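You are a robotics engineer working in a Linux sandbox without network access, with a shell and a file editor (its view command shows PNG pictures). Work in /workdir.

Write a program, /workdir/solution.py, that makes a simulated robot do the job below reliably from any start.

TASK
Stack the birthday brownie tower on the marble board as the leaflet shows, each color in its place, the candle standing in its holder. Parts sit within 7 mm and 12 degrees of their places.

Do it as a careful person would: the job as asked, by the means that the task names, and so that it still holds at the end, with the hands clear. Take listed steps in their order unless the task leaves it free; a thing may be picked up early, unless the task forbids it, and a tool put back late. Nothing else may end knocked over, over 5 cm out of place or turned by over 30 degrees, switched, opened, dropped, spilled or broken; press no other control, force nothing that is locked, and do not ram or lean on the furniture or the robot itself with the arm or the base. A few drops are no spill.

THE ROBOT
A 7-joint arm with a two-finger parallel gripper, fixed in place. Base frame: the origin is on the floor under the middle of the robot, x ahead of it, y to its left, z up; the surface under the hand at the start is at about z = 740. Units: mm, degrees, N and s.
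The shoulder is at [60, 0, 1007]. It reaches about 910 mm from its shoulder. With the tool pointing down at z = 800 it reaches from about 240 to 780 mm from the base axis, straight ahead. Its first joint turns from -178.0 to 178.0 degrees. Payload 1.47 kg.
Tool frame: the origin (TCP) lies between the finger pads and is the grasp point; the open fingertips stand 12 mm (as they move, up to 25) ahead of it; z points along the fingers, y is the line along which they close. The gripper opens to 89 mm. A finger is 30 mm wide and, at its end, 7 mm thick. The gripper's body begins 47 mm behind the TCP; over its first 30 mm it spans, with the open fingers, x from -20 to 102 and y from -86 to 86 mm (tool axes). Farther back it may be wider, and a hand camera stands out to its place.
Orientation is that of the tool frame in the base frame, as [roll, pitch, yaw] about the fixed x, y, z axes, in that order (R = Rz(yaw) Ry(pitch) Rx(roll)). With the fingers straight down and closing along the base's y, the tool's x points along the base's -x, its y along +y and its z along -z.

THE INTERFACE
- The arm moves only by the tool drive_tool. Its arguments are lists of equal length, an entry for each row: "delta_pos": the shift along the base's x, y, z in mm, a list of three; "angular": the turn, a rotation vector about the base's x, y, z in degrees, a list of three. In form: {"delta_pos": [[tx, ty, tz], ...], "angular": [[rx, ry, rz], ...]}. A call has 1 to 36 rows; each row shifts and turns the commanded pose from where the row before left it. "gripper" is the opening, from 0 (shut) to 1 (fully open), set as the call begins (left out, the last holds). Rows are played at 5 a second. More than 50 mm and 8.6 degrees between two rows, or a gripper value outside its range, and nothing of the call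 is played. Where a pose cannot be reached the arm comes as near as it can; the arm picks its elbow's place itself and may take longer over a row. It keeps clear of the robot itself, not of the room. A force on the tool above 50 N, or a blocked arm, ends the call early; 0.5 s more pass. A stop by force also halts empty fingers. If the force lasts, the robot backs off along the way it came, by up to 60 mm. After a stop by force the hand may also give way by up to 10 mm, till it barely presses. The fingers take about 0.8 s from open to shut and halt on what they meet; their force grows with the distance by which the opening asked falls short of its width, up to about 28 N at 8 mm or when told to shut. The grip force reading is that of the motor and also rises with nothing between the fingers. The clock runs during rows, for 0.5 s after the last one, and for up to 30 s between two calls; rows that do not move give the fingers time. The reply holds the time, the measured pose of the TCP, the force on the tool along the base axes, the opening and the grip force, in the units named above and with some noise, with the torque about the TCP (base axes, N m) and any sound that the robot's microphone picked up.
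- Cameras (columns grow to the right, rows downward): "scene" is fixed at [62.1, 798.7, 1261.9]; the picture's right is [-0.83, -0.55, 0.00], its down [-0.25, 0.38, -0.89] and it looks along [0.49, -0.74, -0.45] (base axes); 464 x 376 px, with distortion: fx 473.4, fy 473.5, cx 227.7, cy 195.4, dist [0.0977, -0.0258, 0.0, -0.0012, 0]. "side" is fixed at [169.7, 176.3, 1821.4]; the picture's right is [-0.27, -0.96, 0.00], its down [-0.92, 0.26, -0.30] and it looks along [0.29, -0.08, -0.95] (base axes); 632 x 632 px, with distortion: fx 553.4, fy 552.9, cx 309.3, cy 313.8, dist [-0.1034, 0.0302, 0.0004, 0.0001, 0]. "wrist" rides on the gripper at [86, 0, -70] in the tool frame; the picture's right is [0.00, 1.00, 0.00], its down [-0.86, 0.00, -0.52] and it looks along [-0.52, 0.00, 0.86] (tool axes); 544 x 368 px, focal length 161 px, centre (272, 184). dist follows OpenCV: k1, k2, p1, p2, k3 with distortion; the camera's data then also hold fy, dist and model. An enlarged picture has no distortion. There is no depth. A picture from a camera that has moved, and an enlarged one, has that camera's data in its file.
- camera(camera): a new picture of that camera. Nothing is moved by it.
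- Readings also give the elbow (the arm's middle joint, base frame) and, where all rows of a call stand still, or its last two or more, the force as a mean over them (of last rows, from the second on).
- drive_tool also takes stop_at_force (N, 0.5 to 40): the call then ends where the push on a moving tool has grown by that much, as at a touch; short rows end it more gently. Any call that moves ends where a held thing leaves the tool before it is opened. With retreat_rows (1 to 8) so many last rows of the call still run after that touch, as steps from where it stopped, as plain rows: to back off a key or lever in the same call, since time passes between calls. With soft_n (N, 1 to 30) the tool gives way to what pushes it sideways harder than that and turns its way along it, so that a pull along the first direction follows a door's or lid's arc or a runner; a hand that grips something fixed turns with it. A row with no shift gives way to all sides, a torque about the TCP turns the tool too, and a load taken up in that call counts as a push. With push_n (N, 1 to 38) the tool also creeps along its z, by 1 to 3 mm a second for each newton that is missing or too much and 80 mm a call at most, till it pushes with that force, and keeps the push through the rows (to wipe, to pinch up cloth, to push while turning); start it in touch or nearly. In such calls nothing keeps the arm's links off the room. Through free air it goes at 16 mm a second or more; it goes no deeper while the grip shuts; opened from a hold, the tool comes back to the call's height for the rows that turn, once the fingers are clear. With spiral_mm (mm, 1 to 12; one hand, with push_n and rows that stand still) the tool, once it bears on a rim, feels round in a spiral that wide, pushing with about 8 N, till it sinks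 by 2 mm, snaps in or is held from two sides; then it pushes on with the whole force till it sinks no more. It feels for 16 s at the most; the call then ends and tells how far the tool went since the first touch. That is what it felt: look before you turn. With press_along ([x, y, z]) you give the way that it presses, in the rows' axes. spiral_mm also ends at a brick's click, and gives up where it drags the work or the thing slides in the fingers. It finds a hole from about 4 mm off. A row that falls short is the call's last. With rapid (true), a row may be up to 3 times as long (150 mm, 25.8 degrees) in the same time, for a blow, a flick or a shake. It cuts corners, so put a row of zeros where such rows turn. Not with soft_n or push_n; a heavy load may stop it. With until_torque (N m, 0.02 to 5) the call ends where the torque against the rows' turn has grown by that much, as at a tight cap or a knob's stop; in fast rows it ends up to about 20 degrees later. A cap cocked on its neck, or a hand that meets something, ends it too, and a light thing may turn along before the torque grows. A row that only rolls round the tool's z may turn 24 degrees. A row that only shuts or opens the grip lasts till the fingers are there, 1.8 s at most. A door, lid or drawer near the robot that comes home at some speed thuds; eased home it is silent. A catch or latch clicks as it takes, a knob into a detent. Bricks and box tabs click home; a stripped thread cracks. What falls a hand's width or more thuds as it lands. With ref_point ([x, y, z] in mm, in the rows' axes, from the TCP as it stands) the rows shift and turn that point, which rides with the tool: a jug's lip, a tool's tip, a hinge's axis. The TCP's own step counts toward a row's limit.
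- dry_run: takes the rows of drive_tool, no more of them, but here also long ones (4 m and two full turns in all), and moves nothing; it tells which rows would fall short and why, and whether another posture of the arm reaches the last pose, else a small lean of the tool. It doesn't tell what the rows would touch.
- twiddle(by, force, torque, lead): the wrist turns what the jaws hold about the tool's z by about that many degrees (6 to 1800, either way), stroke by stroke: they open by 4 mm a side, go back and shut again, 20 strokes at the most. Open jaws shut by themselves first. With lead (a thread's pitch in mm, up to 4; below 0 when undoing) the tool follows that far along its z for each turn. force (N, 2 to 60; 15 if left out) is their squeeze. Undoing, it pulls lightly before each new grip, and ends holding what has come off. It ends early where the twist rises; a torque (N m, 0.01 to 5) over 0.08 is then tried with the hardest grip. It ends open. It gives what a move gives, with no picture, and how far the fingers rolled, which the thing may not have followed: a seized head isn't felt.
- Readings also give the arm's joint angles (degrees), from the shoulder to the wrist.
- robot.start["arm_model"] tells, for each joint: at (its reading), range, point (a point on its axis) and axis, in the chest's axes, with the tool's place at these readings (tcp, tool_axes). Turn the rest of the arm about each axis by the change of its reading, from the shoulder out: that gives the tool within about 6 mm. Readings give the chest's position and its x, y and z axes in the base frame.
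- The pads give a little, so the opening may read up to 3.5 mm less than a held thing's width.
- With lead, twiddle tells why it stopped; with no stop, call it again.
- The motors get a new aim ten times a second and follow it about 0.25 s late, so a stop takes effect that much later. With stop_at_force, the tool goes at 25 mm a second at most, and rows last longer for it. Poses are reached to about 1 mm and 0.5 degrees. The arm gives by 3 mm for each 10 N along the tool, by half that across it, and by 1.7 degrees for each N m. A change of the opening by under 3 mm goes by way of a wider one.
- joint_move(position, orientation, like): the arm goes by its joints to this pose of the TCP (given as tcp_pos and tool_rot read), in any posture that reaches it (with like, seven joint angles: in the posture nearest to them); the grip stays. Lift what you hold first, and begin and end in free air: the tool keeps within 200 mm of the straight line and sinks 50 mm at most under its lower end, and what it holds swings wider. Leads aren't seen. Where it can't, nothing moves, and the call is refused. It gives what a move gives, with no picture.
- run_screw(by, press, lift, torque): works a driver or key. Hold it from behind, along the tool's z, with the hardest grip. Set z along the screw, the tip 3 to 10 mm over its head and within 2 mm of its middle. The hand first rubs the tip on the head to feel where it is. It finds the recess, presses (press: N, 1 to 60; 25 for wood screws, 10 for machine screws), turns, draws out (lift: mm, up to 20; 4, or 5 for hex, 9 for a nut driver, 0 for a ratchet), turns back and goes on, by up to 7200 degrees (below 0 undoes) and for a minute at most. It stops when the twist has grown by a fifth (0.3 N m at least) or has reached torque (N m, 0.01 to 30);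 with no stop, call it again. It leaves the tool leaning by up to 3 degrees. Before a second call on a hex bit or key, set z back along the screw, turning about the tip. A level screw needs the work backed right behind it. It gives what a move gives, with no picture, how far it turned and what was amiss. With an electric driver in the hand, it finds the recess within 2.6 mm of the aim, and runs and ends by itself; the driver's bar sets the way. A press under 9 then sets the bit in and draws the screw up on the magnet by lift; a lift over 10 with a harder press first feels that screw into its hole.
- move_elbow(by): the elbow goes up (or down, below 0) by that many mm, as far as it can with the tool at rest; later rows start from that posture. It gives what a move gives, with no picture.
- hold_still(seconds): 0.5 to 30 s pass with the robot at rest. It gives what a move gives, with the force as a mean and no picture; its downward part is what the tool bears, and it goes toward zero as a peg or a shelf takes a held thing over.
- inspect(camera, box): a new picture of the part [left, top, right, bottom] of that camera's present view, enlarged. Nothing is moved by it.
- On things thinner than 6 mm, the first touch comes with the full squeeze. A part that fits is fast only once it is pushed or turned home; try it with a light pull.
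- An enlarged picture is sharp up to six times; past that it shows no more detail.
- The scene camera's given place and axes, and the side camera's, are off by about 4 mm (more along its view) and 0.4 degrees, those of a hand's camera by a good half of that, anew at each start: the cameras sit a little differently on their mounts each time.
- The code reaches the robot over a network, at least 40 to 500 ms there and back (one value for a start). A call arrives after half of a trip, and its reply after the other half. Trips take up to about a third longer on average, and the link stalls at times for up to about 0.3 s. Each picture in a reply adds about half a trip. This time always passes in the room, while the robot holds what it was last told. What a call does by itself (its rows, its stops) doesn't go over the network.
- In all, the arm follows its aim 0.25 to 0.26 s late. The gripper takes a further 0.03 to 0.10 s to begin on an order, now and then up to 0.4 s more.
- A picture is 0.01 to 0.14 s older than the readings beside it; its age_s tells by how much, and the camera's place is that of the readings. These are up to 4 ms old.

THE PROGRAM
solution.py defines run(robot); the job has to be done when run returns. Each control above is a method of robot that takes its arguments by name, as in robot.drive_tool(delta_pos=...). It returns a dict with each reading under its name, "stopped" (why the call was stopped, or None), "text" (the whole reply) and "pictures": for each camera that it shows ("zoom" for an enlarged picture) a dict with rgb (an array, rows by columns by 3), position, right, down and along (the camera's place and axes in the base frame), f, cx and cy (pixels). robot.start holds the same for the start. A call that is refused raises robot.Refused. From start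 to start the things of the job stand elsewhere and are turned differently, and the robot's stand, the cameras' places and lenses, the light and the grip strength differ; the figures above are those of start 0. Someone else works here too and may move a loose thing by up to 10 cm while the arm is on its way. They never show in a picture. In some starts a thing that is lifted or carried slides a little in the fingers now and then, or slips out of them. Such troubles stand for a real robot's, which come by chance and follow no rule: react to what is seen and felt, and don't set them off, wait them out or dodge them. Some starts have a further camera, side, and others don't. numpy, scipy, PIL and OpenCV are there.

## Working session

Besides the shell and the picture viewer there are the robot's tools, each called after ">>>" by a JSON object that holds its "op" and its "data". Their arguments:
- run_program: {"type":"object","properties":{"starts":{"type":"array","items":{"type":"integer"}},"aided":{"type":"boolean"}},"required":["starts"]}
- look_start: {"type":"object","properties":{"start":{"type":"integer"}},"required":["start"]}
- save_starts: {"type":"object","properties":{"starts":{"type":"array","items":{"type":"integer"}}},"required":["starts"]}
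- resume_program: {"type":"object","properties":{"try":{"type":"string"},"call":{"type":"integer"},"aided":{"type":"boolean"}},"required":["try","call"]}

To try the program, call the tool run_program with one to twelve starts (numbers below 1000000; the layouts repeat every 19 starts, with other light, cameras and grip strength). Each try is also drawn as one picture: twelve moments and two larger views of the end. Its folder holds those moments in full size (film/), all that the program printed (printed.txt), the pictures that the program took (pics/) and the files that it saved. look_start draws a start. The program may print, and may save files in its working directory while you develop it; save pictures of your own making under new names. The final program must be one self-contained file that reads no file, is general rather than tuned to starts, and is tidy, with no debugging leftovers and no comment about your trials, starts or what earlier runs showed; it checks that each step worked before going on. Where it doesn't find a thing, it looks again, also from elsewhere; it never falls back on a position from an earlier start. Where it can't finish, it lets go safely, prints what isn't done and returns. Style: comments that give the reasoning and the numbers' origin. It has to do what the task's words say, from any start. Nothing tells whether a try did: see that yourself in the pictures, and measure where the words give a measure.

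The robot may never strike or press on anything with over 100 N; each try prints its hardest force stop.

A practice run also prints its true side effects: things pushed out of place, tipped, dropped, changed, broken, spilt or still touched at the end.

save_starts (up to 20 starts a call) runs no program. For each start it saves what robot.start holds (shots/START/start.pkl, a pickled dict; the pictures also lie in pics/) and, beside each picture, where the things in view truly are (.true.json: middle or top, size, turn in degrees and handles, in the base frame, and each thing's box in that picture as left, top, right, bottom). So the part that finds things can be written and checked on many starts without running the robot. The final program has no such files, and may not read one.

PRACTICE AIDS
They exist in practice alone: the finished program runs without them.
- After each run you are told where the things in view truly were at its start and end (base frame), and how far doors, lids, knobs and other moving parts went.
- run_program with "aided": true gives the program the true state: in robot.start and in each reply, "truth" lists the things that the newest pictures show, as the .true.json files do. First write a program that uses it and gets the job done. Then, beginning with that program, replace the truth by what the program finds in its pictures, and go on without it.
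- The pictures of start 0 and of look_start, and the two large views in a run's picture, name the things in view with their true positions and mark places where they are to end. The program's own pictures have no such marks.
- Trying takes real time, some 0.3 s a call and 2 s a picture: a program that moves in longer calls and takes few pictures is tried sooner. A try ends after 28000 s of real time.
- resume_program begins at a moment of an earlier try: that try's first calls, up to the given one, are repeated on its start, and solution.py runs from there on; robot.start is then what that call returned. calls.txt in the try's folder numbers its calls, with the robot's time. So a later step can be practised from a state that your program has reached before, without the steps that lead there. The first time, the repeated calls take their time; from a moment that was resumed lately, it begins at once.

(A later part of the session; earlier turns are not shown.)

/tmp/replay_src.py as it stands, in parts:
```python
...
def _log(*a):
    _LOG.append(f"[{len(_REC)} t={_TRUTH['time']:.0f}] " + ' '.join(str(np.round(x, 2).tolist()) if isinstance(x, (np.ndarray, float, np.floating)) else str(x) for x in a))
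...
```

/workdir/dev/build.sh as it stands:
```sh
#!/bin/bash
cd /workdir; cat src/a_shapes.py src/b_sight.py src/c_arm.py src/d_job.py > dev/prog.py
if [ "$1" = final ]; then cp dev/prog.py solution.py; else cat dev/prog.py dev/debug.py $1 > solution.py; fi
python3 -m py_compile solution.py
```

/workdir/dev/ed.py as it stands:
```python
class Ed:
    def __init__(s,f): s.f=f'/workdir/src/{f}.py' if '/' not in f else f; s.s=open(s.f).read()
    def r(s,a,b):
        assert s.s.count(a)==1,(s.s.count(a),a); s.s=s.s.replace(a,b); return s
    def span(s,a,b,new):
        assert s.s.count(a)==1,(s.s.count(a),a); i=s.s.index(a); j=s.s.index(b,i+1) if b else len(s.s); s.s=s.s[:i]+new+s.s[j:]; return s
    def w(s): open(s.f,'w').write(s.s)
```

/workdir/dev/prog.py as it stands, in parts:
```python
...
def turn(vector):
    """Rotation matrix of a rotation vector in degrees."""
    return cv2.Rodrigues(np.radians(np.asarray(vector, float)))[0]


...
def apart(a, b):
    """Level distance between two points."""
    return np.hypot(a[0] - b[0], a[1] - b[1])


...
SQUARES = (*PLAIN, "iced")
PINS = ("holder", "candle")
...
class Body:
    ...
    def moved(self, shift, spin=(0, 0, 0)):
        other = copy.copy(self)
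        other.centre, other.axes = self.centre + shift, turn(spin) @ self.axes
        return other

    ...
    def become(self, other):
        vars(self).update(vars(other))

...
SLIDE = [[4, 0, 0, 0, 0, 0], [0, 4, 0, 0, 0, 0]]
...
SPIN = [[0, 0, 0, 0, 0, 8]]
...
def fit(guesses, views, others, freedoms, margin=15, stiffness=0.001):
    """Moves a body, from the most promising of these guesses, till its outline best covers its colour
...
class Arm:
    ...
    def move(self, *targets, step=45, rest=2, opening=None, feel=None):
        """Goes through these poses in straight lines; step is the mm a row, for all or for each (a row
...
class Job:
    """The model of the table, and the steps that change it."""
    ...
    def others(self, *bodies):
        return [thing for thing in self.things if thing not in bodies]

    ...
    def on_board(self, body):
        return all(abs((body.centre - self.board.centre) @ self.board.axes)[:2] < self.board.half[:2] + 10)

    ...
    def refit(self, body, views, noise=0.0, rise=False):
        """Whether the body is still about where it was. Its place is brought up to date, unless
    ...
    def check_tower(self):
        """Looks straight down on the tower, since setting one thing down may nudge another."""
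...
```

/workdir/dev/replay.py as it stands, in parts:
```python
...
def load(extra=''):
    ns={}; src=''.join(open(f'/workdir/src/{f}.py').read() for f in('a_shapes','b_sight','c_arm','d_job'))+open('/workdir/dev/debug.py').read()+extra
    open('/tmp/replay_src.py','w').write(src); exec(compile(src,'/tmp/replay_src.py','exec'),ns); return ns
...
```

```bash
cd /workdir; cat dev/score.py; head -c 1500 ends/031.txt; cat dev/endpics.py
```

```text
"""Scores end positions typed from run_program's output: ends/*.txt lines 'start: B x y yaw; F x y z yaw; ...'"""
import sys, numpy as np
PLAN=[("F",0,0,0),("Y",1,0,0),("Y",-1,0,0),("Y",0,1,0),("Y",0,-1,0),("F",1,1,0),("F",1,-1,0),("F",-1,1,0),("F",-1,-1,0),("F",.5,.5,1),("R",.5,-.5,1),("F",-.5,-.5,1),("R",-.5,.5,1),("I",0,0,2),("H",0,0,2.5)]
wrap=lambda a,p:(a+p/2)%p-p/2
for f in sys.argv[1:]:
  for line in open(f):
    if ':' not in line: continue
    s,rest=line.split(':'); T=[(w.split()[0],np.array(w.split()[1:],float)) for w in rest.split(';') if w.strip()]
    b=T[0][1]; a=np.radians(wrap(b[3],90)); R=np.array([[np.cos(a),-np.sin(a),0],[np.sin(a),np.cos(a),0],[0,0,1]])
    d=[];an=[]
    for k,x,y,l in PLAN:
        p=b[:3]+R@[57*x,57*y,9+28*(l+.5)]
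        t=min((v for n,v in T if n==k),key=lambda v:np.linalg.norm(v[:3]-p))
        d.append(np.linalg.norm(t[:3]-p)); an.append(abs(wrap(t[3]-b[3],90))*(k!='H'))
    print(s,len(T),'max mm %.1f'%max(d),'max deg %.0f'%max(an),'OK' if max(d)<=7 and max(an)<=12 else 'FAIL',np.round(d,1).tolist())
200: B 575 -4 749 -88; F 631 58 772 -88; Y 573 51 772 2; Y 577 -61 772 2; Y 518 -7 772 -88; Y 632 -2 772 -88; F 635 -63 772 -88; F 605 25 800 -88; F 548 -34 800 -88; F 521 -66 772 -88; R 546 23 800 2; F 576 -4 772 -88; F 517 54 772 -88; R 605 -31 800 2; I 573 -6 828 -88; H 573 -7 842 -13
201: B 582 2 749 -83; F 607 33 800 -84; Y 575 60 772 -174; Y 588 -54 772 -174; Y 525 -7 772 -84; Y 638 9 772 -84; F 583 1 772 -84; F 528 -61 772 -174; F 519 56 772 -84; F 558 -30 800 -84; R 552 30 800 -84; F 646 -51 772 -84; F 632 66 772 -84; R 612 -24 800 -174; I 581 4 828 -174; H 582 3 842 -117
202: B 629 18 749 -89; F 692 -36 772 2; Y 630 -37 772 -177; Y 626 73 772 2; Y 571 16 772 -88; Y 684 20 772 -88; F 630 18 772 -87; F 575 -41 772 -88; F 656 47 800 -87; F 570 76 772 -88; R 599 48 800 -88; F 602 -12 800 2; F 685 80 772 -87; R 658 -9 800 -178; I 629 18 828 -88; H 630 17 842 -32
203: B 629 12 749 -86; F 691 -43 772 -86; Y 625 71 772 -175; Y 634 -46 772 4; Y 571 8 772 -86; Y 684 17 772 -86; F 682 77 772 -85; F 657 44 800 -86; F 605 -21 800 4; F 578 -51 772 -86; R 600 42 800 -86; F 630 12 772 -86; F 569 68 772 -85; R 660 -15 800 -176; I 628 12 828 -86; H 628 12 842 2
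204: B 578 -6 749 -93; F 631 -69 772 -93; Y 582 50 772 -3; Y 574 -63 772 -93; Y 519 -2 772 -94; Y 636 -9 772 -93; F 578 -6 772 -93; F 610 21 800 -93; F 550 -34 800 -93; F 520 -62 772 -94; R 552 27 800 -93; F 641 51 772 -93; F 525 57 772 -93; R 604 -35 800 -3; I 580 -6 828 -93; H 581 -7 842 -162
205: B 618 20 749 -89; F 619 20 7import sys,glob,cv2,numpy as np
rows=[]
for r in sys.argv[1:]:
    P=sorted(glob.glob(f'runs/{r}/pics/*zoom*.png'))[-4:]
    ims=[cv2.resize(cv2.imread(p),(310,210),interpolation=cv2.INTER_AREA) for p in P]
    cv2.putText(ims[0],r,(4,16),0,0.55,(0,255,255),2)
    rows.append(np.hstack(ims))
cv2.imwrite('/tmp/m.png',np.vstack(rows))
```

```bash
cd /workdir && grep -h "fit board_stays" runs/02[1-9]_*/trace.txt runs/03[0-3]_*/trace.txt runs/04[02]_*/trace.txt | awk '{for(i=1;i<=NF;i++) if($i=="m" && $(i+3)>0.3) print $(i+1), $(i+3)}' | sort -n | head -5 | xargs
cat > /tmp/e.py <<'E'
import sys; sys.path.insert(0,'/workdir/dev')
from ed import Ed
Ed('d_job').span('''        """Shadows on the board shift''','''    def refit(self''','''        """Shadows on the board shift this fit by up to 6 mm, so only twice that counts as a move. They
        also lower the match, most of all when little of the board shows between the squares."""
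        board = fit([self.board], views, self.others(self.board) + list(before), SLIDE + SPIN)
        near = apart(board.centre, self.board.centre) < 12 and abs(board.yaw - self.board.yaw) < 6
        return board.seen < 0.05 or (near and board.match > (0.6 if board.seen > 0.3 else 0.5))

''').w()
E
python3 /tmp/e.py; dev/build.sh
```

```text
0.71 0.37 0.72 0.40 0.72 0.48 0.73 0.40 0.73 0.40
```

>>> {"op": "run_program", "data": {"starts": [120,332,8], "aided": true}}

```text
start 120: the program ran to its end; ended at 469 s after 341 calls; force stops 0; side effects: none; picture: runs/043_start120/film.png
truly, at the start (base frame, mm): marble board middle [582.0, 0.0, 749.0], turned -100.0 degrees; fudge brownie middle [553.0, 292.0, 758.0], turned -69.0 degrees; blondie middle [592.0, -335.0, 758.0], turned -76.0 degrees; blondie middle [497.0, 426.0, 758.0], turned -66.0 degrees; blondie middle [501.0, -283.0, 758.0], turned -78.0 degrees; blondie middle [652.0, 254.0, 758.0], turned -71.0 degrees; fudge brownie middle [557.0, -193.0, 758.0], turned -73.0 degrees; fudge brownie middle [595.0, 389.0, 758.0], turned -65.0 degrees; fudge brownie middle [518.0, -353.0, 758.0], turned -76.0 degrees; fudge brownie middle [525.0, 359.0, 758.0], turned -64.0 degrees; red velvet square middle [536.0, -424.0, 758.0], turned -76.0 degrees; fudge brownie middle [624.0, 321.0, 758.0], turned -62.0 degrees; fudge brownie middle [575.0, -264.0, 758.0], turned -79.0 degrees; red velvet square middle [483.0, -212.0, 758.0], turned -75.0 degrees; iced square middle [582.0, 225.0, 758.0], turned -67.0 degrees; candle holder middle [707.0, -209.0, 762.0], turned -80.0 degrees
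truly, at the end (base frame, mm): marble board middle [582.0, 0.0, 749.0], turned -100.0 degrees; fudge brownie middle [649.0, 49.0, 772.0], turned -100.0 degrees; blondie middle [592.0, 54.0, 772.0], turned -11.0 degrees; blondie middle [572.0, -58.0, 772.0], turned -10.0 degrees; blondie middle [525.0, 10.0, 772.0], turned -100.0 degrees; blondie middle [637.0, -11.0, 772.0], turned -100.0 degrees; fudge brownie middle [628.0, -70.0, 772.0], turned -100.0 degrees; fudge brownie middle [616.0, 22.0, 800.0], turned -100.0 degrees; fudge brownie middle [549.0, -23.0, 800.0], turned -100.0 degrees; fudge brownie middle [517.0, -50.0, 772.0], turned -100.0 degrees; red velvet square middle [557.0, 34.0, 800.0], turned -10.0 degrees; fudge brownie middle [582.0, 0.0, 772.0], turned -100.0 degrees; fudge brownie middle [537.0, 69.0, 772.0], turned -100.0 degrees; red velvet square middle [606.0, -34.0, 800.0], turned -10.0 degrees; iced square middle [581.0, 0.0, 828.0], turned -100.0 degrees; candle holder middle [582.0, 0.0, 842.0], turned -44.0 degrees
The tower stands, with holder and candle.
off: 0.0 1.6 0.9 2.1 1.9 2.9 4.0 3.2 3.9 1.5 1.3 0.1 2.1 1.0 0.0
calls 340 t 469 cpu 16

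start 332: the program ran to its end; ended at 479 s after 339 calls; force stops 0; side effects: none; picture: runs/043_start332/film.png
truly, at the start (base frame, mm): marble board middle [598.0, 14.0, 749.0], turned -93.0 degrees; fudge brownie middle [595.0, 265.0, 758.0], turned -80.0 degrees; blondie middle [581.0, -366.0, 758.0], turned -95.0 degrees; blondie middle [567.0, 408.0, 758.0], turned -77.0 degrees; blondie middle [512.0, -286.0, 758.0], turned -98.0 degrees; blondie middle [684.0, 208.0, 758.0], turned -82.0 degrees; fudge brownie middle [595.0, -221.0, 758.0], turned -93.0 degrees; fudge brownie middle [656.0, 351.0, 758.0], turned -77.0 degrees; fudge brownie middle [505.0, -359.0, 758.0], turned -95.0 degrees; fudge brownie middle [581.0, 336.0, 758.0], turned -76.0 degrees; red velvet square middle [498.0, -432.0, 758.0], turned -95.0 degrees; fudge brownie middle [670.0, 279.0, 758.0], turned -74.0 degrees; fudge brownie middle [588.0, -294.0, 758.0], turned -98.0 degrees; red velvet square middle [519.0, -214.0, 758.0], turned -95.0 degrees; iced square middle [609.0, 193.0, 758.0], turned -79.0 degrees; candle holder middle [700.0, -145.0, 762.0], turned -74.0 degrees
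truly, at the end (base frame, mm): marble board middle [598.0, 14.0, 749.0], turned -93.0 degrees; fudge brownie middle [659.0, 72.0, 772.0], turned -92.0 degrees; blondie middle [600.0, 71.0, 772.0], turned 178.0 degrees; blondie middle [595.0, -45.0, 772.0], turned -3.0 degrees; blondie middle [539.0, 16.0, 772.0], turned -93.0 degrees; blondie middle [655.0, 10.0, 772.0], turned -92.0 degrees; fudge brownie middle [655.0, -46.0, 772.0], turned -2.0 degrees; fudge brownie middle [629.0, 40.0, 800.0], turned -92.0 degrees; fudge brownie middle [570.0, -14.0, 800.0], turned -2.0 degrees; fudge brownie middle [543.0, 76.0, 772.0], turned -93.0 degrees; red velvet square middle [570.0, 46.0, 800.0], turned -93.0 degrees; fudge brownie middle [599.0, 14.0, 772.0], turned -92.0 degrees; fudge brownie middle [540.0, -44.0, 772.0], turned -92.0 degrees; red velvet square middle [626.0, -16.0, 800.0], turned 177.0 degrees; iced square middle [596.0, 14.0, 828.0], turned -92.0 degrees; candle holder middle [596.0, 13.0, 842.0], turned -31.0 degrees
The tower stands, with holder and candle.
off: 1.0 1.0 2.3 1.0 2.1 4.2 3.1 2.3 4.5 1.4 1.0 2.2 2.3 2.0 2.2
calls 338 t 479 cpu 15

start 8: the program ran to its end; ended at 682 s after 367 calls; force stops 0; side effects: none; picture: runs/043_start8/film.png
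truly, at the start (base frame, mm): marble board middle [642.0, 9.0, 749.0], turned -85.0 degrees; fudge brownie middle [550.0, 310.0, 758.0], turned -115.0 degrees; blondie middle [614.0, -349.0, 758.0], turned -91.0 degrees; blondie middle [609.0, 443.0, 758.0], turned -112.0 degrees; blondie middle [539.0, -275.0, 758.0], turned -93.0 degrees; blondie middle [591.0, 212.0, 758.0], turned -117.0 degrees; fudge brownie middle [616.0, -203.0, 758.0], turned -88.0 degrees; fudge brownie middle [649.0, 346.0, 758.0], turned -112.0 degrees; fudge brownie middle [538.0, -348.0, 758.0], turned -91.0 degrees; fudge brownie middle [579.0, 376.0, 758.0], turned -110.0 degrees; red velvet square middle [537.0, -421.0, 758.0], turned -90.0 degrees; fudge brownie middle [620.0, 279.0, 758.0], turned -109.0 degrees; fudge brownie middle [615.0, -276.0, 758.0], turned -94.0 degrees; red velvet square middle [540.0, -202.0, 758.0], turned -90.0 degrees; iced square middle [521.0, 243.0, 758.0], turned -114.0 degrees; candle holder middle [753.0, -164.0, 762.0], turned -120.0 degrees
truly, at the end (base frame, mm): marble board middle [642.0, 9.0, 749.0], turned -85.0 degrees; fudge brownie middle [592.0, -57.0, 772.0], turned -85.0 degrees; blondie middle [637.0, 69.0, 772.0], turned -175.0 degrees; blondie middle [647.0, -45.0, 772.0], turned -175.0 degrees; blondie middle [698.0, 12.0, 772.0], turned -85.0 degrees; blondie middle [583.0, 4.0, 772.0], turned -85.0 degrees; fudge brownie middle [641.0, 9.0, 772.0], turned -85.0 degrees; fudge brownie middle [668.0, 39.0, 800.0], turned -85.0 degrees; fudge brownie middle [577.0, 59.0, 772.0], turned -85.0 degrees; fudge brownie middle [617.0, -25.0, 800.0], turned -85.0 degrees; red velvet square middle [610.0, 37.0, 800.0], turned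 -85.0 degrees; fudge brownie middle [706.0, -43.0, 772.0], turned -175.0 degrees; fudge brownie middle [694.0, 70.0, 772.0], turned -85.0 degrees; red velvet square middle [672.0, -19.0, 800.0], turned -175.0 degrees; iced square middle [640.0, 8.0, 828.0], turned -85.0 degrees; candle holder middle [641.0, 9.0, 842.0], turned -152.0 degrees
The tower stands, with holder and candle.
off: 1.0 2.1 2.2 3.2 2.8 0.8 2.3 3.7 4.6 0.9 2.3 3.3 2.4 2.2 1.0
calls 366 t 681 cpu 16
```

```bash
cd /workdir && cat > dev/shift.py <<'E'

# practice only: the model's board and riders are displaced after the n-th fetch, as if the real ones had been moved
_SHIFTS = {1: ([-45, 40, 0], 8), 7: ([30, -50, 0], -10), 12: ([-20, 55, 0], 5), 16: ([-50, -30, 0], 12)}
_fetch2 = Job.fetch
def _shifted(self, *a, **k):
    _fetch2(self, *a, **k)
    self._n = getattr(self, '_n', 0) + 1
    if self._n in _SHIFTS:
        s, spin = _SHIFTS[self._n]; pivot = self.board.centre.copy()
        riders = [t for t in self.others(self.board) if t.kind in SQUARES + PINS and self.on_board(t)]
        for t in [self.board] + riders:
            t.become(t.moved(pivot + s + turn(Z * spin) @ (t.centre - pivot) - t.centre, Z * spin))
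        _log('SHIFTED', self._n); print('shifted', self._n)
Job.fetch = _shifted
E
dev/build.sh dev/shift.py
```

```text
(no output)
```

>>> {"op": "run_program", "data": {"starts": [120,205], "aided": true}}

```text
start 120: the program ran to its end; ended at 671 s after 502 calls; force stops 0; side effects: none; picture: runs/044_start120/film.png
truly, at the start (base frame, mm): marble board middle [582.0, 0.0, 749.0], turned -100.0 degrees; fudge brownie middle [553.0, 292.0, 758.0], turned -69.0 degrees; blondie middle [592.0, -335.0, 758.0], turned -76.0 degrees; blondie middle [497.0, 426.0, 758.0], turned -66.0 degrees; blondie middle [501.0, -283.0, 758.0], turned -78.0 degrees; blondie middle [652.0, 254.0, 758.0], turned -71.0 degrees; fudge brownie middle [557.0, -193.0, 758.0], turned -73.0 degrees; fudge brownie middle [595.0, 389.0, 758.0], turned -65.0 degrees; fudge brownie middle [518.0, -353.0, 758.0], turned -76.0 degrees; fudge brownie middle [525.0, 359.0, 758.0], turned -64.0 degrees; red velvet square middle [536.0, -424.0, 758.0], turned -76.0 degrees; fudge brownie middle [624.0, 321.0, 758.0], turned -62.0 degrees; fudge brownie middle [575.0, -264.0, 758.0], turned -79.0 degrees; red velvet square middle [483.0, -212.0, 758.0], turned -75.0 degrees; iced square middle [582.0, 225.0, 758.0], turned -67.0 degrees; candle holder middle [707.0, -209.0, 762.0], turned -80.0 degrees
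truly, at the end (base frame, mm): marble board middle [582.0, 0.0, 749.0], turned -100.0 degrees; fudge brownie middle [647.0, 49.0, 772.0], turned -100.0 degrees; blondie middle [594.0, 54.0, 772.0], turned -11.0 degrees; blondie middle [570.0, -57.0, 772.0], turned -11.0 degrees; blondie middle [523.0, 11.0, 772.0], turned -100.0 degrees; blondie middle [635.0, -12.0, 772.0], turned -101.0 degrees; fudge brownie middle [630.0, -67.0, 772.0], turned -11.0 degrees; fudge brownie middle [615.0, 23.0, 800.0], turned -100.0 degrees; fudge brownie middle [518.0, -353.0, 758.0], turned -76.0 degrees; fudge brownie middle [533.0, 68.0, 772.0], turned -10.0 degrees; red velvet square middle [536.0, -424.0, 758.0], turned -76.0 degrees; fudge brownie middle [581.0, -1.0, 772.0], turned -100.0 degrees; fudge brownie middle [516.0, -49.0, 772.0], turned -101.0 degrees; red velvet square middle [436.0, 301.0, 754.0], turned -100.0 degrees; iced square middle [582.0, 225.0, 758.0], turned -67.0 degrees; candle holder middle [707.0, -209.0, 762.0], turned -80.0 degrees
shifted 1
Looking again (Mishap): the board is no longer where it was
shifted 7
Looking again (Mishap): the board is no longer where it was
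shifted 12
Looking again (Mishap): the board is no longer where it was
Looking again (Mishap): the board is not to be seen
Looking again (Mishap): the board is not to be seen
Looking again (Mishap): the board is not to be seen
Looking again (Mishap): the board is not to be seen
Looking again (Mishap): the board is not to be seen
Looking again (Mishap): the board is not to be seen
Looking again (Mishap): the board is not to be seen
Looking again (Mishap): the board is not to be seen
Looking again (Mishap): the board is not to be seen
Looking again (Mishap): the board is not to be seen
Not done: red square at (0.5, -0.5) of layer 2; fudge square at (-0.5, -0.5) of layer 2; red square at (-0.5, 0.5) of layer 2; iced square at (0, 0) of layer 3; holder; candle
off: 1.4 3.8 3.1 3.0 2.3 3.0 2.0 3.4 2.8 0.1 377.2 47.9 298.4 235.6/33deg 256.3
calls 501 t 671 cpu 18

start 205: the program ran to its end; ended at 725 s after 452 calls; force stops 0; side effects: none; picture: runs/044_start205/film.png
truly, at the start (base frame, mm): marble board middle [618.0, 20.0, 749.0], turned -89.0 degrees; fudge brownie middle [633.0, 266.0, 758.0], turned -81.0 degrees; blondie middle [557.0, -338.0, 758.0], turned -83.0 degrees; blondie middle [607.0, 409.0, 758.0], turned -78.0 degrees; blondie middle [473.0, -274.0, 758.0], turned -86.0 degrees; blondie middle [721.0, 208.0, 758.0], turned -83.0 degrees; fudge brownie middle [541.0, -193.0, 758.0], turned -81.0 degrees; fudge brownie middle [694.0, 351.0, 758.0], turned -78.0 degrees; fudge brownie middle [481.0, -346.0, 758.0], turned -83.0 degrees; fudge brownie middle [620.0, 338.0, 758.0], turned -76.0 degrees; red velvet square middle [490.0, -419.0, 758.0], turned -83.0 degrees; fudge brownie middle [708.0, 280.0, 758.0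], turned -75.0 degrees; fudge brownie middle [549.0, -265.0, 758.0], turned -87.0 degrees; red velvet square middle [465.0, -201.0, 758.0], turned -83.0 degrees; iced square middle [646.0, 194.0, 758.0], turned -80.0 degrees; candle holder middle [703.0, -218.0, 762.0], turned -92.0 degrees
truly, at the end (base frame, mm): marble board middle [618.0, 20.0, 749.0], turned -89.0 degrees; fudge brownie middle [617.0, 20.0, 772.0], turned -89.0 degrees; blondie middle [617.0, -38.0, 772.0], turned 1.0 degrees; blondie middle [617.0, 76.0, 772.0], turned 1.0 degrees; blondie middle [567.0, 65.0, 772.0], turned -151.0 degrees; blondie middle [673.0, 21.0, 772.0], turned -90.0 degrees; fudge brownie middle [498.0, 240.0, 754.0], turned -90.0 degrees; fudge brownie middle [694.0, 351.0, 758.0], turned -78.0 degrees; fudge brownie middle [481.0, -346.0, 758.0], turned -83.0 degrees; fudge brownie middle [620.0, 338.0, 758.0], turned -76.0 degrees; red velvet square middle [490.0, -419.0, 758.0], turned -83.0 degrees; fudge brownie middle [674.0, 81.0, 772.0], turned -89.0 degrees; fudge brownie middle [674.0, -40.0, 772.0], turned -89.0 degrees; red velvet square middle [465.0, -201.0, 758.0], turned -83.0 degrees; iced square middle [646.0, 194.0, 758.0], turned -80.0 degrees; candle holder middle [703.0, -218.0, 762.0], turned -92.0 degrees
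shifted 1
Looking again (Mishap): the board is no longer where it was
shifted 7
Looking again (Mishap): the board is no longer where it was
Looking again (Mishap): the fudge met something above its place
Looking again (Mishap): the fudge met something above its place
Looking again (Mishap): the fudge met something above its place
Looking again (Mishap): the fudge met something above its place
Looking again (Mishap): the fudge met something above its place
Looking again (Mishap): the fudge met something above its place
Looking again (Mishap): the fudge met something above its place
Looking again (Mishap): the fudge met something above its place
Looking again (Mishap): the fudge met something above its place
Looking again (Mishap): the fudge met something above its place
Looking again (Mishap): the fudge met something above its place
Not done: fudge square at (-1, 1) of layer 1; fudge square at (-1, -1) of layer 1; fudge square at (0.5, 0.5) of layer 2; red square at (0.5, -0.5) of layer 2; fudge square at (-0.5, -0.5) of layer 2; red square at (-0.5, 0.5) of layer 2; iced square at (0, 0) of layer 3; holder; candle
off: 1.0 2.0 46.4/28deg 1.0 2.2 3.0 4.5 79.9 79.9 49.7 268.6/6deg 48.5 281.3/6deg 189.6/9deg 265.1
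calls 451 t 724 cpu 34
```

```bash
cd /workdir && grep -n "SHIFTED\|find_board\|follow_board\|board_stays" runs/044_start120/trace.txt | cut -c1-170 | sed -n 1,40p; echo; awk '/SHIFTED 7/{p=1} p' runs/044_start205/trace.txt | grep -v "    j \|fit search" | cut -c1-170 | head -90
```

```text
5:[4 t=6]    fit find_board board [582.7, 1.7, 749.0] yaw -9.7 lean 0.0 m 0.99 s 0.97 d [0.7, -4.3, 0.0] err [0.7, 1.7, 0.0] 0.3 tilt 0
21:[26 t=43]    fit board_stays board [582.5, 0.4, 749.0] yaw -10.2 lean 0.0 m 0.96 s 0.97 d [0.5, 0.7, 0.0] err [0.5, 0.4, -0.0] -0.2 tilt 0
60:[33 t=57] SHIFTED 1
63:[36 t=60]    fit board_stays board [570.8, 0.5, 749.0] yaw -10.9 lean 0.0 m 0.96 s 0.92 d [33.7, -39.2, 0.0] err [-11.2, 0.5, -0.0] -0.9 tilt 0
75:[50 t=81]    fit board_stays board [563.5, 8.1, 749.0] yaw -10.5 lean 0.0 m 0.89 s 0.91 d [26.5, -31.6, 0.0] err [-18.5, 8.1, -0.0] -0.5 tilt 0
76:[50 t=81] follow_board
79:[53 t=84]    fit find_board board [580.5, 0.1, 749.0] yaw -10.4 lean 0.0 m 0.99 s 0.69 d [2.5, -1.9, 0.0] err [-1.5, 0.1, -0.0] -0.4 tilt 0
80:[53 t=84]    fit follow_board board [580.8, -0.0, 749.0] yaw -10.4 lean 0.0 m 0.99 s 0.69 d [0.3, -0.2, 0.0] err [-1.2, -0.0, -0.0] -0.4 tilt 0
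99:[56 t=88]    fit board_stays board [579.7, -0.2, 749.0] yaw -11.2 lean 0.0 m 0.95 s 0.69 d [-1.1, -0.2, 0.0] err [-2.3, -0.2, -0.0] -1.2 tilt 0
119:[73 t=110]    fit board_stays board [579.4, 0.2, 749.0] yaw -10.7 lean 0.0 m 0.96 s 0.64 d [-1.4, 0.2, 0.0] err [-2.6, 0.2, -0.0] -0.7 tilt 0
138:[89 t=131]    fit board_stays board [583.9, -1.9, 749.0] yaw -11.1 lean 0.0 m 0.92 s 0.31 d [3.1, -1.9, 0.0] err [1.9, -1.9, -0.0] -1.1 tilt 0
156:[105 t=152]    fit board_stays board [581.0, -3.2, 749.0] yaw -10.1 lean 0.0 m 0.95 s 0.59 d [0.2, -3.1, 0.0] err [-1.0, -3.2, -0.0] -0.1 tilt 0
173:[121 t=174]    fit board_stays board [582.4, 2.5, 749.0] yaw -10.4 lean 0.0 m 0.86 s 0.21 d [1.6, 2.6, 0.0] err [0.4, 2.5, -0.0] -0.4 tilt 0
191:[137 t=195]    fit board_stays board [579.4, 1.8, 749.0] yaw -10.4 lean 0.0 m 0.94 s 0.51 d [-1.4, 1.9, 0.0] err [-2.6, 1.8, -0.0] -0.4 tilt 0
207:[150 t=213] SHIFTED 7
225:[169 t=235]    fit board_stays board [580.3, -38.4, 749.0] yaw -9.9 lean 0.0 m 0.63 s 0.35 d [-30.5, 11.6, 0.0] err [-1.7, -38.4, -0.0] 0.1 tilt 0
237:[183 t=256]    fit board_stays board [591.0, -34.4, 749.0] yaw -33.5 lean 0.0 m 0.49 s 0.77 d [-19.8, 15.6, 0.0] err [9.0, -34.4, -0.0] -23.5 tilt 0
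238:[183 t=256] follow_board
241:[186 t=259]    fit find_board board [581.2, 0.2, 749.0] yaw -10.2 lean 0.0 m 0.59 s 0.65 d [-0.8, -1.8, 0.0] err [-0.8, 0.2, -0.0] -0.2 tilt 0
242:[186 t=259]    fit follow_board board [581.2, 0.3, 749.0] yaw -10.4 lean 0.0 m 0.59 s 0.65 d [0.0, 0.1, 0.0] err [-0.8, 0.3, -0.0] -0.4 tilt 0
262:[191 t=266]    fit board_stays board [581.8, 3.8, 749.0] yaw -10.8 lean 0.0 m 0.87 s 0.23 d [0.6, 3.5, 0.0] err [-0.2, 3.8, -0.0] -0.8 tilt 0
279:[206 t=286]    fit board_stays board [581.5, -3.6, 749.0] yaw -10.4 lean 0.0 m 0.94 s 0.39 d [0.3, -3.9, 0.0] err [-0.5, -3.6, -0.0] -0.4 tilt 0
295:[222 t=307]    fit board_stays board [583.2, 0.3, 749.0] yaw -10.9 lean 0.0 m 0.72 s 0.17 d [2.0, -0.0, 0.0] err [1.2, 0.3, -0.0] -0.9 tilt 0
322:[239 t=330]    fit board_stays board [580.8, 0.7, 749.0] yaw -10.5 lean 0.0 m 0.90 s 0.37 d [-0.4, 0.4, 0.0] err [-1.2, 0.7, -0.0] -0.5 tilt 0
336:[252 t=348] SHIFTED 12
339:[255 t=351]    fit board_stays board [554.8, 50.8, 749.0] yaw 18.1 lean 0.0 m 0.35 s 0.25 d [-6.4, -4.5, 0.0] err [-27.2, 50.8, -0.0] 28.1 tilt 0
351:[269 t=371]    fit board_stays board [561.1, 49.0, 749.0] yaw 10.7 lean 0.0 m 0.33 s 0.60 d [-0.1, -6.3, 0.0] err [-20.9, 49.0, -0.0] 20.7 tilt 0
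352:[269 t=371] follow_board
355:[272 t=374]    fit find_board board [581.5, -0.2, 749.0] yaw -10.1 lean 0.0 m 0.42 s 0.65 d [-0.5, -2.2, 0.0] err [-0.5, -0.2, -0.0] -0.1 tilt 0
357:[275 t=377]    fit find_board board [578.5, 1.2, 749.0] yaw -10.6 lean 0.0 m 0.34 s 0.92 d [0.5, -4.8, 0.0] err [-3.5, 1.2, -0.0] -0.6 tilt 0
359:[278 t=380]    fit find_board board [584.7, 1.2, 749.0] yaw -10.4 lean 0.0 m 0.36 s 0.92 d [2.7, -0.8, 0.0] err [2.7, 1.2, -0.0] -0.4 tilt 0
361:[278 t=380] !! follow_board the board is not to be seen
373:[292 t=401]    fit board_stays board [561.0, 49.0, 749.0] yaw 11.4 lean 0.0 m 0.33 s 0.60 d [-0.2, -6.3, 0.0] err [-21.0, 49.0, -0.0] 21.4 tilt 0
374:[292 t=401] follow_board
377:[295 t=404]    fit find_board board [581.7, 0.1, 749.0] yaw -10.3 lean 0.0 m 0.42 s 0.65 d [-0.3, -1.9, 0.0] err [-0.3, 0.1, -0.0] -0.3 tilt 0
379:[298 t=407]    fit find_board board [578.6, 0.7, 749.0] yaw -10.5 lean 0.0 m 0.35 s 0.92 d [0.6, -1.3, 0.0] err [-3.4, 0.7, -0.0] -0.5 tilt 0
381:[301 t=410]    fit find_board board [584.3, 0.5, 749.0] yaw -10.3 lean 0.0 m 0.36 s 0.91 d [2.3, -1.5, 0.0] err [2.3, 0.5, -0.0] -0.3 tilt 0
383:[301 t=410] !! follow_board the board is not to be seen
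395:[315 t=431]    fit board_stays board [561.9, 48.0, 749.0] yaw 10.6 lean 0.0 m 0.33 s 0.60 d [0.7, -7.3, 0.0] err [-20.1, 48.0, -0.0] 20.6 tilt 0
396:[315 t=431] follow_board

[153 t=254] SHIFTED 7
[153 t=254] park
[156 t=258]    fit measure_load fudge [500.1, 209.7, 787.1] yaw -179.3 lean 0.9 m 0.98 s 0.88 d [-1.6, -0.0, -1.9] err [-1.9, 0.7, -1.9] -0.3 tilt 0
[157 t=260] line_up [500.0, 210.0, 781.66] 0 1.0
[159 t=263]   -> [501.9, 210.5, 806.4] [499.95, 210.05, 805.54, 0.53, 0.1] w 41.8 load [-1.83, 0.0, 24.76] 0.1
[159 t=263] lower 28.0
[160 t=266]   -> [501.6, 210.2, 778.4] [499.95, 210.05, 778.4, 0.53, 0.1] w 41.8 load [-1.83, 0.0, 24.76] 0.1
[160 t=266] let_go 47.0
[163 t=269]    fit refit fudge [500.1, 210.2, 753.7] yaw 0.6 lean 0.0 m 0.98 s 0.97 d [0.2, 0.0, 0.0] err [0.1, 0.2, -0.3] -0.4 tilt 0
[163 t=269] fill 6
[163 t=269] fetch
[166 t=274]    fit refit fudge [547.9, -265.4, 756.3] yaw 3.3 lean 0.0 m 0.98 s 0.96 d [-0.3, 0.2, -1.8] err [-1.1, -0.4, -1.7] 0.3 tilt 0
[170 t=281]   -> [549.4, -265.1, 780.4] [547.88, -265.37, 780.27, 3.33, 0.0] w 42.2 load [-1.54, 0.0, 24.13] 0.0
[173 t=284]    fit measure_load fudge [693.1, -96.1, 811.5] yaw 170.8 lean 0.5 m 0.99 s 0.88 d [-1.6, 0.3, -0.3] err [-1.9, -0.1, -1.5] -0.2 tilt 0
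[173 t=284]    fit board_stays board [619.8, -22.4, 749.1] yaw 1.7 lean 0.0 m 0.63 s 0.37 d [-26.6, 7.2, 0.0] err [1.8, -42.4, 0.1] 0.7 tilt 0
[173 t=284] !! fill the board is no longer where it was
[173 t=284] withdraw
[175 t=287] go_home
[177 t=291] survey
[187 t=308]    fit board_stays board [622.8, 7.5, 749.1] yaw 3.8 lean 0.0 m 0.57 s 0.79 d [-23.6, 37.1, 0.0] err [4.8, -12.5, 0.1] 2.8 tilt 0
[187 t=308] follow_board
[187 t=308] spot_board
[190 t=311]    fit find_board board [616.5, 20.1, 749.1] yaw 0.7 lean 0.0 m 0.58 s 0.81 d [2.5, 2.1, 0.0] err [-1.5, 0.1, 0.1] -0.3 tilt 0
[190 t=311]    fit follow_board board [616.4, 20.1, 749.1] yaw 0.5 lean 0.0 m 0.58 s 0.81 d [-0.2, -0.0, 0.0] err [-1.6, 0.1, 0.1] -0.5 tilt 0
[190 t=311]    fit find_leaflet leaflet [948.4, 106.8, 828.7] yaw -2.2 lean 30.0 m 0.87 s 0.12 d [28.5, 6.8, 0.0] 
[190 t=311]    fit refit fudge [480.0, -347.6, 758.1] yaw 4.2 lean 0.0 m 0.89 s 0.89 d [-1.5, -1.5, 0.0] err [-1.0, -1.6, 0.1] -2.8 tilt 0
[190 t=311]    fit refit fudge [619.6, 338.2, 758.1] yaw 15.7 lean 0.0 m 0.83 s 0.93 d [0.4, 0.5, 0.0] err [-0.4, 0.2, 0.1] 1.7 tilt 0
[190 t=311]    fit refit fudge [696.5, 352.4, 758.1] yaw 14.1 lean 0.0 m 0.88 s 0.90 d [1.7, 1.3, 0.0] err [2.5, 1.4, 0.1] 2.1 tilt 0
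[190 t=311]    fit refit red [464.6, -199.5, 758.1] yaw 4.0 lean 0.0 m 0.89 s 0.93 d [-0.3, 0.6, 0.0] err [-0.4, 1.5, 0.1] -3.0 tilt 0
[190 t=311]    fit refit red [489.4, -418.6, 758.1] yaw 6.3 lean 0.0 m 0.91 s 0.94 d [1.2, -0.4, 0.0] err [-0.6, 0.4, 0.1] -0.7 tilt 0
[190 t=311]    fit refit stand [702.5, -244.4, 751.1] yaw 91.3 lean 0.0 m 0.78 s 0.80 d [1.2, -2.0, 0.0] 
[190 t=311]    fit refit iced [644.5, 193.4, 758.1] yaw 10.5 lean 0.0 m 0.77 s 0.92 d [-0.3, -0.5, 0.0] err [-1.5, -0.6, 0.1] 0.5 tilt 0
[190 t=311]    fit refit fudge [500.2, 210.5, 753.7] yaw 2.2 lean 0.0 m 0.93 s 0.94 d [0.1, 0.3, 0.0] err [0.2, 0.5, -0.3] 1.2 tilt 0
[190 t=311] check_tower
[192 t=315]    fit refit fudge [617.0, 20.6, 772.1] yaw 0.1 lean 0.0 m 0.99 s 0.96 d [0.2, 0.6, 0.0] err [-0.0, 0.6, 0.1] -0.9 tilt 0
[192 t=315]    fit refit blondie [672.0, 20.6, 772.1] yaw 0.3 lean 0.0 m 0.97 s 1.00 d [-0.4, 0.3, 0.0] err [-1.0, -0.4, 0.1] 0.3 tilt 0
[192 t=315]    fit refit blondie [550.1, 19.9, 772.1] yaw 0.2 lean 0.0 m 0.00 s 0.00 d [-7.1, -0.1, 0.0] err [-15.9, -45.1, 0.1] -28.8 tilt 0
[192 t=315]    fit refit blondie [616.8, 75.2, 772.1] yaw 91.5 lean 0.0 m 0.93 s 0.98 d [0.4, 0.2, 0.0] err [-0.2, -0.8, 0.1] 0.5 tilt 0
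[192 t=315]    fit refit blondie [617.6, -37.8, 772.1] yaw 90.9 lean 0.0 m 0.98 s 0.98 d [0.3, 0.4, 0.0] err [0.6, 0.2, 0.1] -0.1 tilt 0
[192 t=315]    fit refit fudge [674.6, 81.3, 772.1] yaw 0.8 lean 0.0 m 0.98 s 0.94 d [0.7, 0.5, 0.0] err [0.6, 0.3, 0.1] -0.2 tilt 0
[192 t=315] fill 6
[195 t=318]    fit measure_load fudge [672.3, -39.2, 810.4] yaw -179.5 lean 0.9 m 0.99 s 0.89 d [-1.6, -0.0, 0.2] err [-1.7, -0.2, -1.6] -0.5 tilt 0
[195 t=318]    fit board_stays board [615.5, 20.9, 749.1] yaw 0.5 lean 0.0 m 0.90 s 0.42 d [-0.8, 0.8, 0.0] err [-2.5, 0.9, 0.1] -0.5 tilt 0
[196 t=320] line_up [673.91, -39.39, 805.06] 0 1.0
[196 t=320]   -> [675.5, -39.4, 828.3] [675.45, -39.38, 829.18, 0.51, 0.0] w 42.2 load [-1.54, 0.0, 24.13] 0.0
[196 t=320] lower 33.0
[197 t=324]   -> [676.3, -40.0, 794.4] [675.45, -39.38, 794.4, 0.51, 0.0] w 42.2 load [-1.54, 0.0, 24.13] 0.0
[197 t=324] let_go 47.0
[200 t=326]    fit refit fudge [674.2, -39.6, 772.1] yaw 0.1 lean 0.0 m 0.99 s 0.98 d [-0.6, 0.4, 0.0] err [0.2, 0.4, 0.1] -0.9 tilt 0
[200 t=326] fill 7
[200 t=326] fetch
[203 t=330]    fit refit fudge [499.2, 210.1, 752.8] yaw 0.5 lean 0.0 m 0.98 s 0.96 d [-0.8, -0.0, -0.8] err [-0.8, 0.1, -1.2] -0.5 tilt 0
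[207 t=337]   -> [499.0, 209.6, 777.5] [499.24, 210.12, 776.81, 0.49, 0.0] w 41.7 load [0.2, 0.0, 24.69] 0.1
[210 t=339]    fit measure_load fudge [557.9, 79.1, 811.8] yaw -179.5 lean 0.1 m 0.99 s 0.88 d [-1.4, -0.0, -1.3] err [-2.1, 0.1, -2.2] 0.5 tilt 0
[210 t=339]    fit board_stays board [619.9, 19.1, 749.1] yaw 0.7 lean 0.0 m 0.73 s 0.25 d [3.5, -1.0, 0.0] err [1.9, -0.9, 0.1] -0.3 tilt 0
[211 t=342] line_up [558.84, 79.58, 805.06] 0 1.0
[211 t=342]   -> [558.6, 78.6, 830.6] [558.6, 79.58, 829.74, 0.51, 0.1] w 41.7 load [0.2, 0.0, 24.69] 0.1
[211 t=342] lower 33.0
[213 t=344] !! lower the fudge met something above its place
[213 t=344] !! fill the fudge met something above its place
[213 t=344] withdraw
[215 t=347] go_home
[217 t=351] survey
[227 t=367]    fit board_stays board [617.3, 20.9, 749.1] yaw 0.4 lean 0.0 m 0.81 s 0.57 d [0.9, 0.8, 0.0] err [-0.7, 0.9, 0.1] -0.6 tilt 0
[227 t=367]    fit find_leaflet leaflet [948.1, 107.4, 828.7] yaw -1.8 lean 30.0 m 0.87 s 0.12 d [28.2, 7.4, 0.0] 
[227 t=367]    fit refit fudge [480.2, -347.9, 758.1] yaw 4.0 lean 0.0 m 0.90 s 0.88 d [-1.4, -1.7, 0.0] err [-0.8, -1.9, 0.1] -3.0 tilt 0
[227 t=367]    fit refit fudge [619.8, 338.8, 758.1] yaw 16.2 lean 0.0 m 0.83 s 0.92 d [0.5, 1.1, 0.0] err [-0.2, 0.8, 0.1] 2.2 tilt 0
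[227 t=367]    fit refit fudge [696.1, 352.3, 758.1] yaw 14.6 lean 0.0 m 0.87 s 0.90 d [1.4, 1.2, 0.0] err [2.1, 1.3, 0.1] 2.6 tilt 0
[227 t=367]    fit refit red [465.3, -200.2, 758.1] yaw 2.7 lean 0.0 m 0.88 s 0.93 d [0.4, -0.1, 0.0] err [0.3, 0.8, 0.1] -4.3 tilt 0
[227 t=367]    fit refit red [489.4, -418.8, 758.1] yaw 6.2 lean 0.0 m 0.91 s 0.94 d [1.2, -0.6, 0.0] err [-0.6, 0.2, 0.1] -0.8 tilt 0
[227 t=367]    fit refit stand [702.3, -244.3, 751.1] yaw 91.9 lean 0.0 m 0.78 s 0.80 d [1.0, -1.9, 0.0] 
[227 t=367]    fit refit iced [644.7, 193.3, 758.1] yaw 9.1 lean 0.0 m 0.77 s 0.92 d [-0.1, -0.6, 0.0] err [-1.3, -0.7, 0.1] -0.9 tilt 0
[227 t=367] check_tower
[229 t=372]    fit refit fudge [617.1, 20.6, 772.1] yaw -0.1 lean 0.0 m 0.99 s 0.95 d [0.2, 0.0, 0.0] err [0.1, 0.6, 0.1] -1.1 tilt 0
[229 t=372]    fit refit blondie [672.1, 20.3, 772.1] yaw 0.3 lean 0.0 m 0.96 s 1.00 d [-0.3, -0.0, 0.0] err [-0.9, -0.7, 0.1] 0.3 tilt 0
[229 t=372]    fit refit blondie [554.4, 20.1, 772.1] yaw 0.2 lean 0.0 m 0.00 s 0.00 d [-2.7, 0.1, 0.0] err [-11.6, -44.9, 0.1] -28.8 tilt 0
[229 t=372]    fit refit blondie [616.9, 75.3, 772.1] yaw 91.4 lean 0.0 m 0.93 s 0.98 d [0.5, 0.4, 0.0] err [-0.1, -0.7, 0.1] 0.4 tilt 0
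[229 t=372]    fit refit blondie [617.9, -37.6, 772.1] yaw 90.3 lean 0.0 m 0.98 s 0.98 d [0.3, 0.1, 0.0] err [0.9, 0.4, 0.1] -0.7 tilt 0
[229 t=372]    fit refit fudge [674.7, 81.4, 772.1] yaw 0.9 lean 0.0 m 0.98 s 0.94 d [0.1, 0.1, 0.0] err [0.7, 0.4, 0.1] -0.1 tilt 0
[229 t=372]    fit refit fudge [674.7, -40.3, 772.1] yaw 1.6 lean 0.0 m 0.97 s 0.93 d [0.5, -0.7, 0.0] err [0.7, -0.3, 0.1] 0.6 tilt 0
[229 t=372] fill 7
[232 t=375]    fit measure_load fudge [557.6, 78.9, 810.6] yaw -179.5 lean 0.4 m 0.99 s 0.88 d [-1.5, -0.0, -0.9] err [-2.4, -0.1, -2.4] 0.5 tilt 0
[232 t=375]    fit board_stays board [620.1, 19.2, 749.1] yaw 0.8 lean 0.0 m 0.72 s 0.25 d [3.7, -0.9, 0.0] err [2.1, -0.8, 0.1] -0.2 tilt 0
[233 t=377] line_up [558.84, 79.58, 805.06] 0 1.0
[233 t=377]   -> [558.6, 79.0, 829.5] [558.6, 79.58, 829.74, 0.51, 0.1] w 41.7 load [0.2, 0.0, 24.69] 0.1
[233 t=377] lower 33.0
[235 t=379] !! lower the fudge met something above its place
[235 t=379] !! fill the fudge met something above its place
[235 t=379] withdraw
[237 t=382] go_home
```

```bash
cd /workdir && python3 - <<'E'
import pickle
s,R=pickle.load(open('runs/044_start205/rec.pkl','rb'))
last=None
for i,(n,kw,r) in enumerate(R,1):
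    T=r.get('truth')
    if T and r.get('pictures'):
        b=[(t['centre'],t['yaw']) for t in T if t['name']=='blondie' and 500<t['centre'][0]<600 and -20<t['centre'][1]<100]
        if b!=last: print(i,n,round(r.get('t',0)),b)
        last=b
for i in range(150,192):
    n,kw,r=R[i]
    if n!='dry_run': print(i+1,n,round(r.get('t',0),1),r.get('tcp_pos'),r.get('contact_force'),r.get('stopped'))
E
```

```text
3 inspect 0 []
92 inspect 0 [([559.0, 20.0, 810.0], -89.0)]
99 inspect 0 [([558.0, 20.0, 772.0], -89.0)]
156 inspect 0 [([566.0, 65.0, 772.0], -151.0)]
241 inspect 0 [([567.0, 65.0, 772.0], -151.0)]
151 drive_tool 249.7 [542.8, -193.8, 816.5] [0.1, 0.5, -0.7] None
152 drive_tool 252.4 [541.9, -193.3, 782.3] [0.3, -0.2, -0.7] None
153 drive_tool 254.3 [542.0, -193.4, 782.5] [-0.2, -0.5, 3.4] None
155 drive_tool 257.9 [503.5, 209.8, 813.7] [-0.4, 0.4, -0.4] None
156 inspect 0 None None None
157 drive_tool 260.0 [503.7, 209.2, 807.0] [0.2, 1.0, -0.8] None
158 drive_tool 261.8 [501.7, 211.2, 806.8] [0.4, -0.4, 0.3] None
159 drive_tool 263.3 [501.9, 210.5, 806.4] [0.0, 0.6, -0.4] None
160 drive_tool 266.4 [501.6, 210.2, 778.4] [-0.4, 0.1, 0.6] stopped in row 12: the force on the tool changed by as much as was asked; the commanded pose now lies on the row's line, as far along as the tool got
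161 drive_tool 267.6 [501.5, 210.2, 778.4] [0.3, 0.5, 0.9] None
162 drive_tool 269.3 [502.2, 209.5, 811.6] [0.2, 0.4, 0.2] None
163 inspect 0 None None None
165 drive_tool 274.0 [550.6, -264.5, 815.8] [-0.3, -0.1, 0.7] None
166 inspect 0 None None None
168 drive_tool 275.9 [550.2, -264.7, 814.7] [-0.1, -0.5, -0.1] None
169 drive_tool 278.7 [549.8, -264.5, 780.1] [-0.2, -0.5, -1.1] None
170 drive_tool 280.6 [549.4, -265.1, 780.4] [-0.4, -0.4, -1.1] None
172 drive_tool 283.6 [696.2, -96.7, 835.9] [0.5, 0.3, -1.0] None
173 inspect 0 None None None
174 hold_still 285.2 [696.1, -96.7, 836.0] [-0.5, 0.3, -0.4] None
175 drive_tool 286.8 [696.0, -97.0, 875.7] [-1.3, 0.7, -0.7] None
176 drive_tool 289.9 [430.3, 0.3, 1020.1] [-0.3, -0.9, -0.8] None
177 joint_move 291.0 [430.5, 0.2, 1020.1] [0.2, -0.2, -1.0] None
178 drive_tool 294.3 [431.0, -216.2, 988.9] [0.2, 0.4, -0.5] None
179 inspect 0 None None None
180 drive_tool 297.9 [522.5, -258.8, 990.0] [0.6, -0.3, -0.5] None
181 inspect 0 None None None
182 drive_tool 301.0 [522.1, 1.2, 990.5] [0.3, 0.9, -0.3] None
183 inspect 0 None None None
184 drive_tool 304.1 [522.2, 259.5, 990.2] [0.1, 0.4, 0.2] None
185 inspect 0 None None None
186 drive_tool 307.5 [431.2, 217.6, 989.9] [-0.1, -0.4, -0.5] None
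187 inspect 0 None None None
188 drive_tool 311.1 [521.9, -0.4, 989.9] [0.2, -0.3, -0.5] None
189 inspect 0 None None None
190 inspect 0 None None None
191 drive_tool 314.9 [567.8, 20.3, 942.3] [-0.1, 0.1, -0.9] None
192 inspect 0 None None None
```

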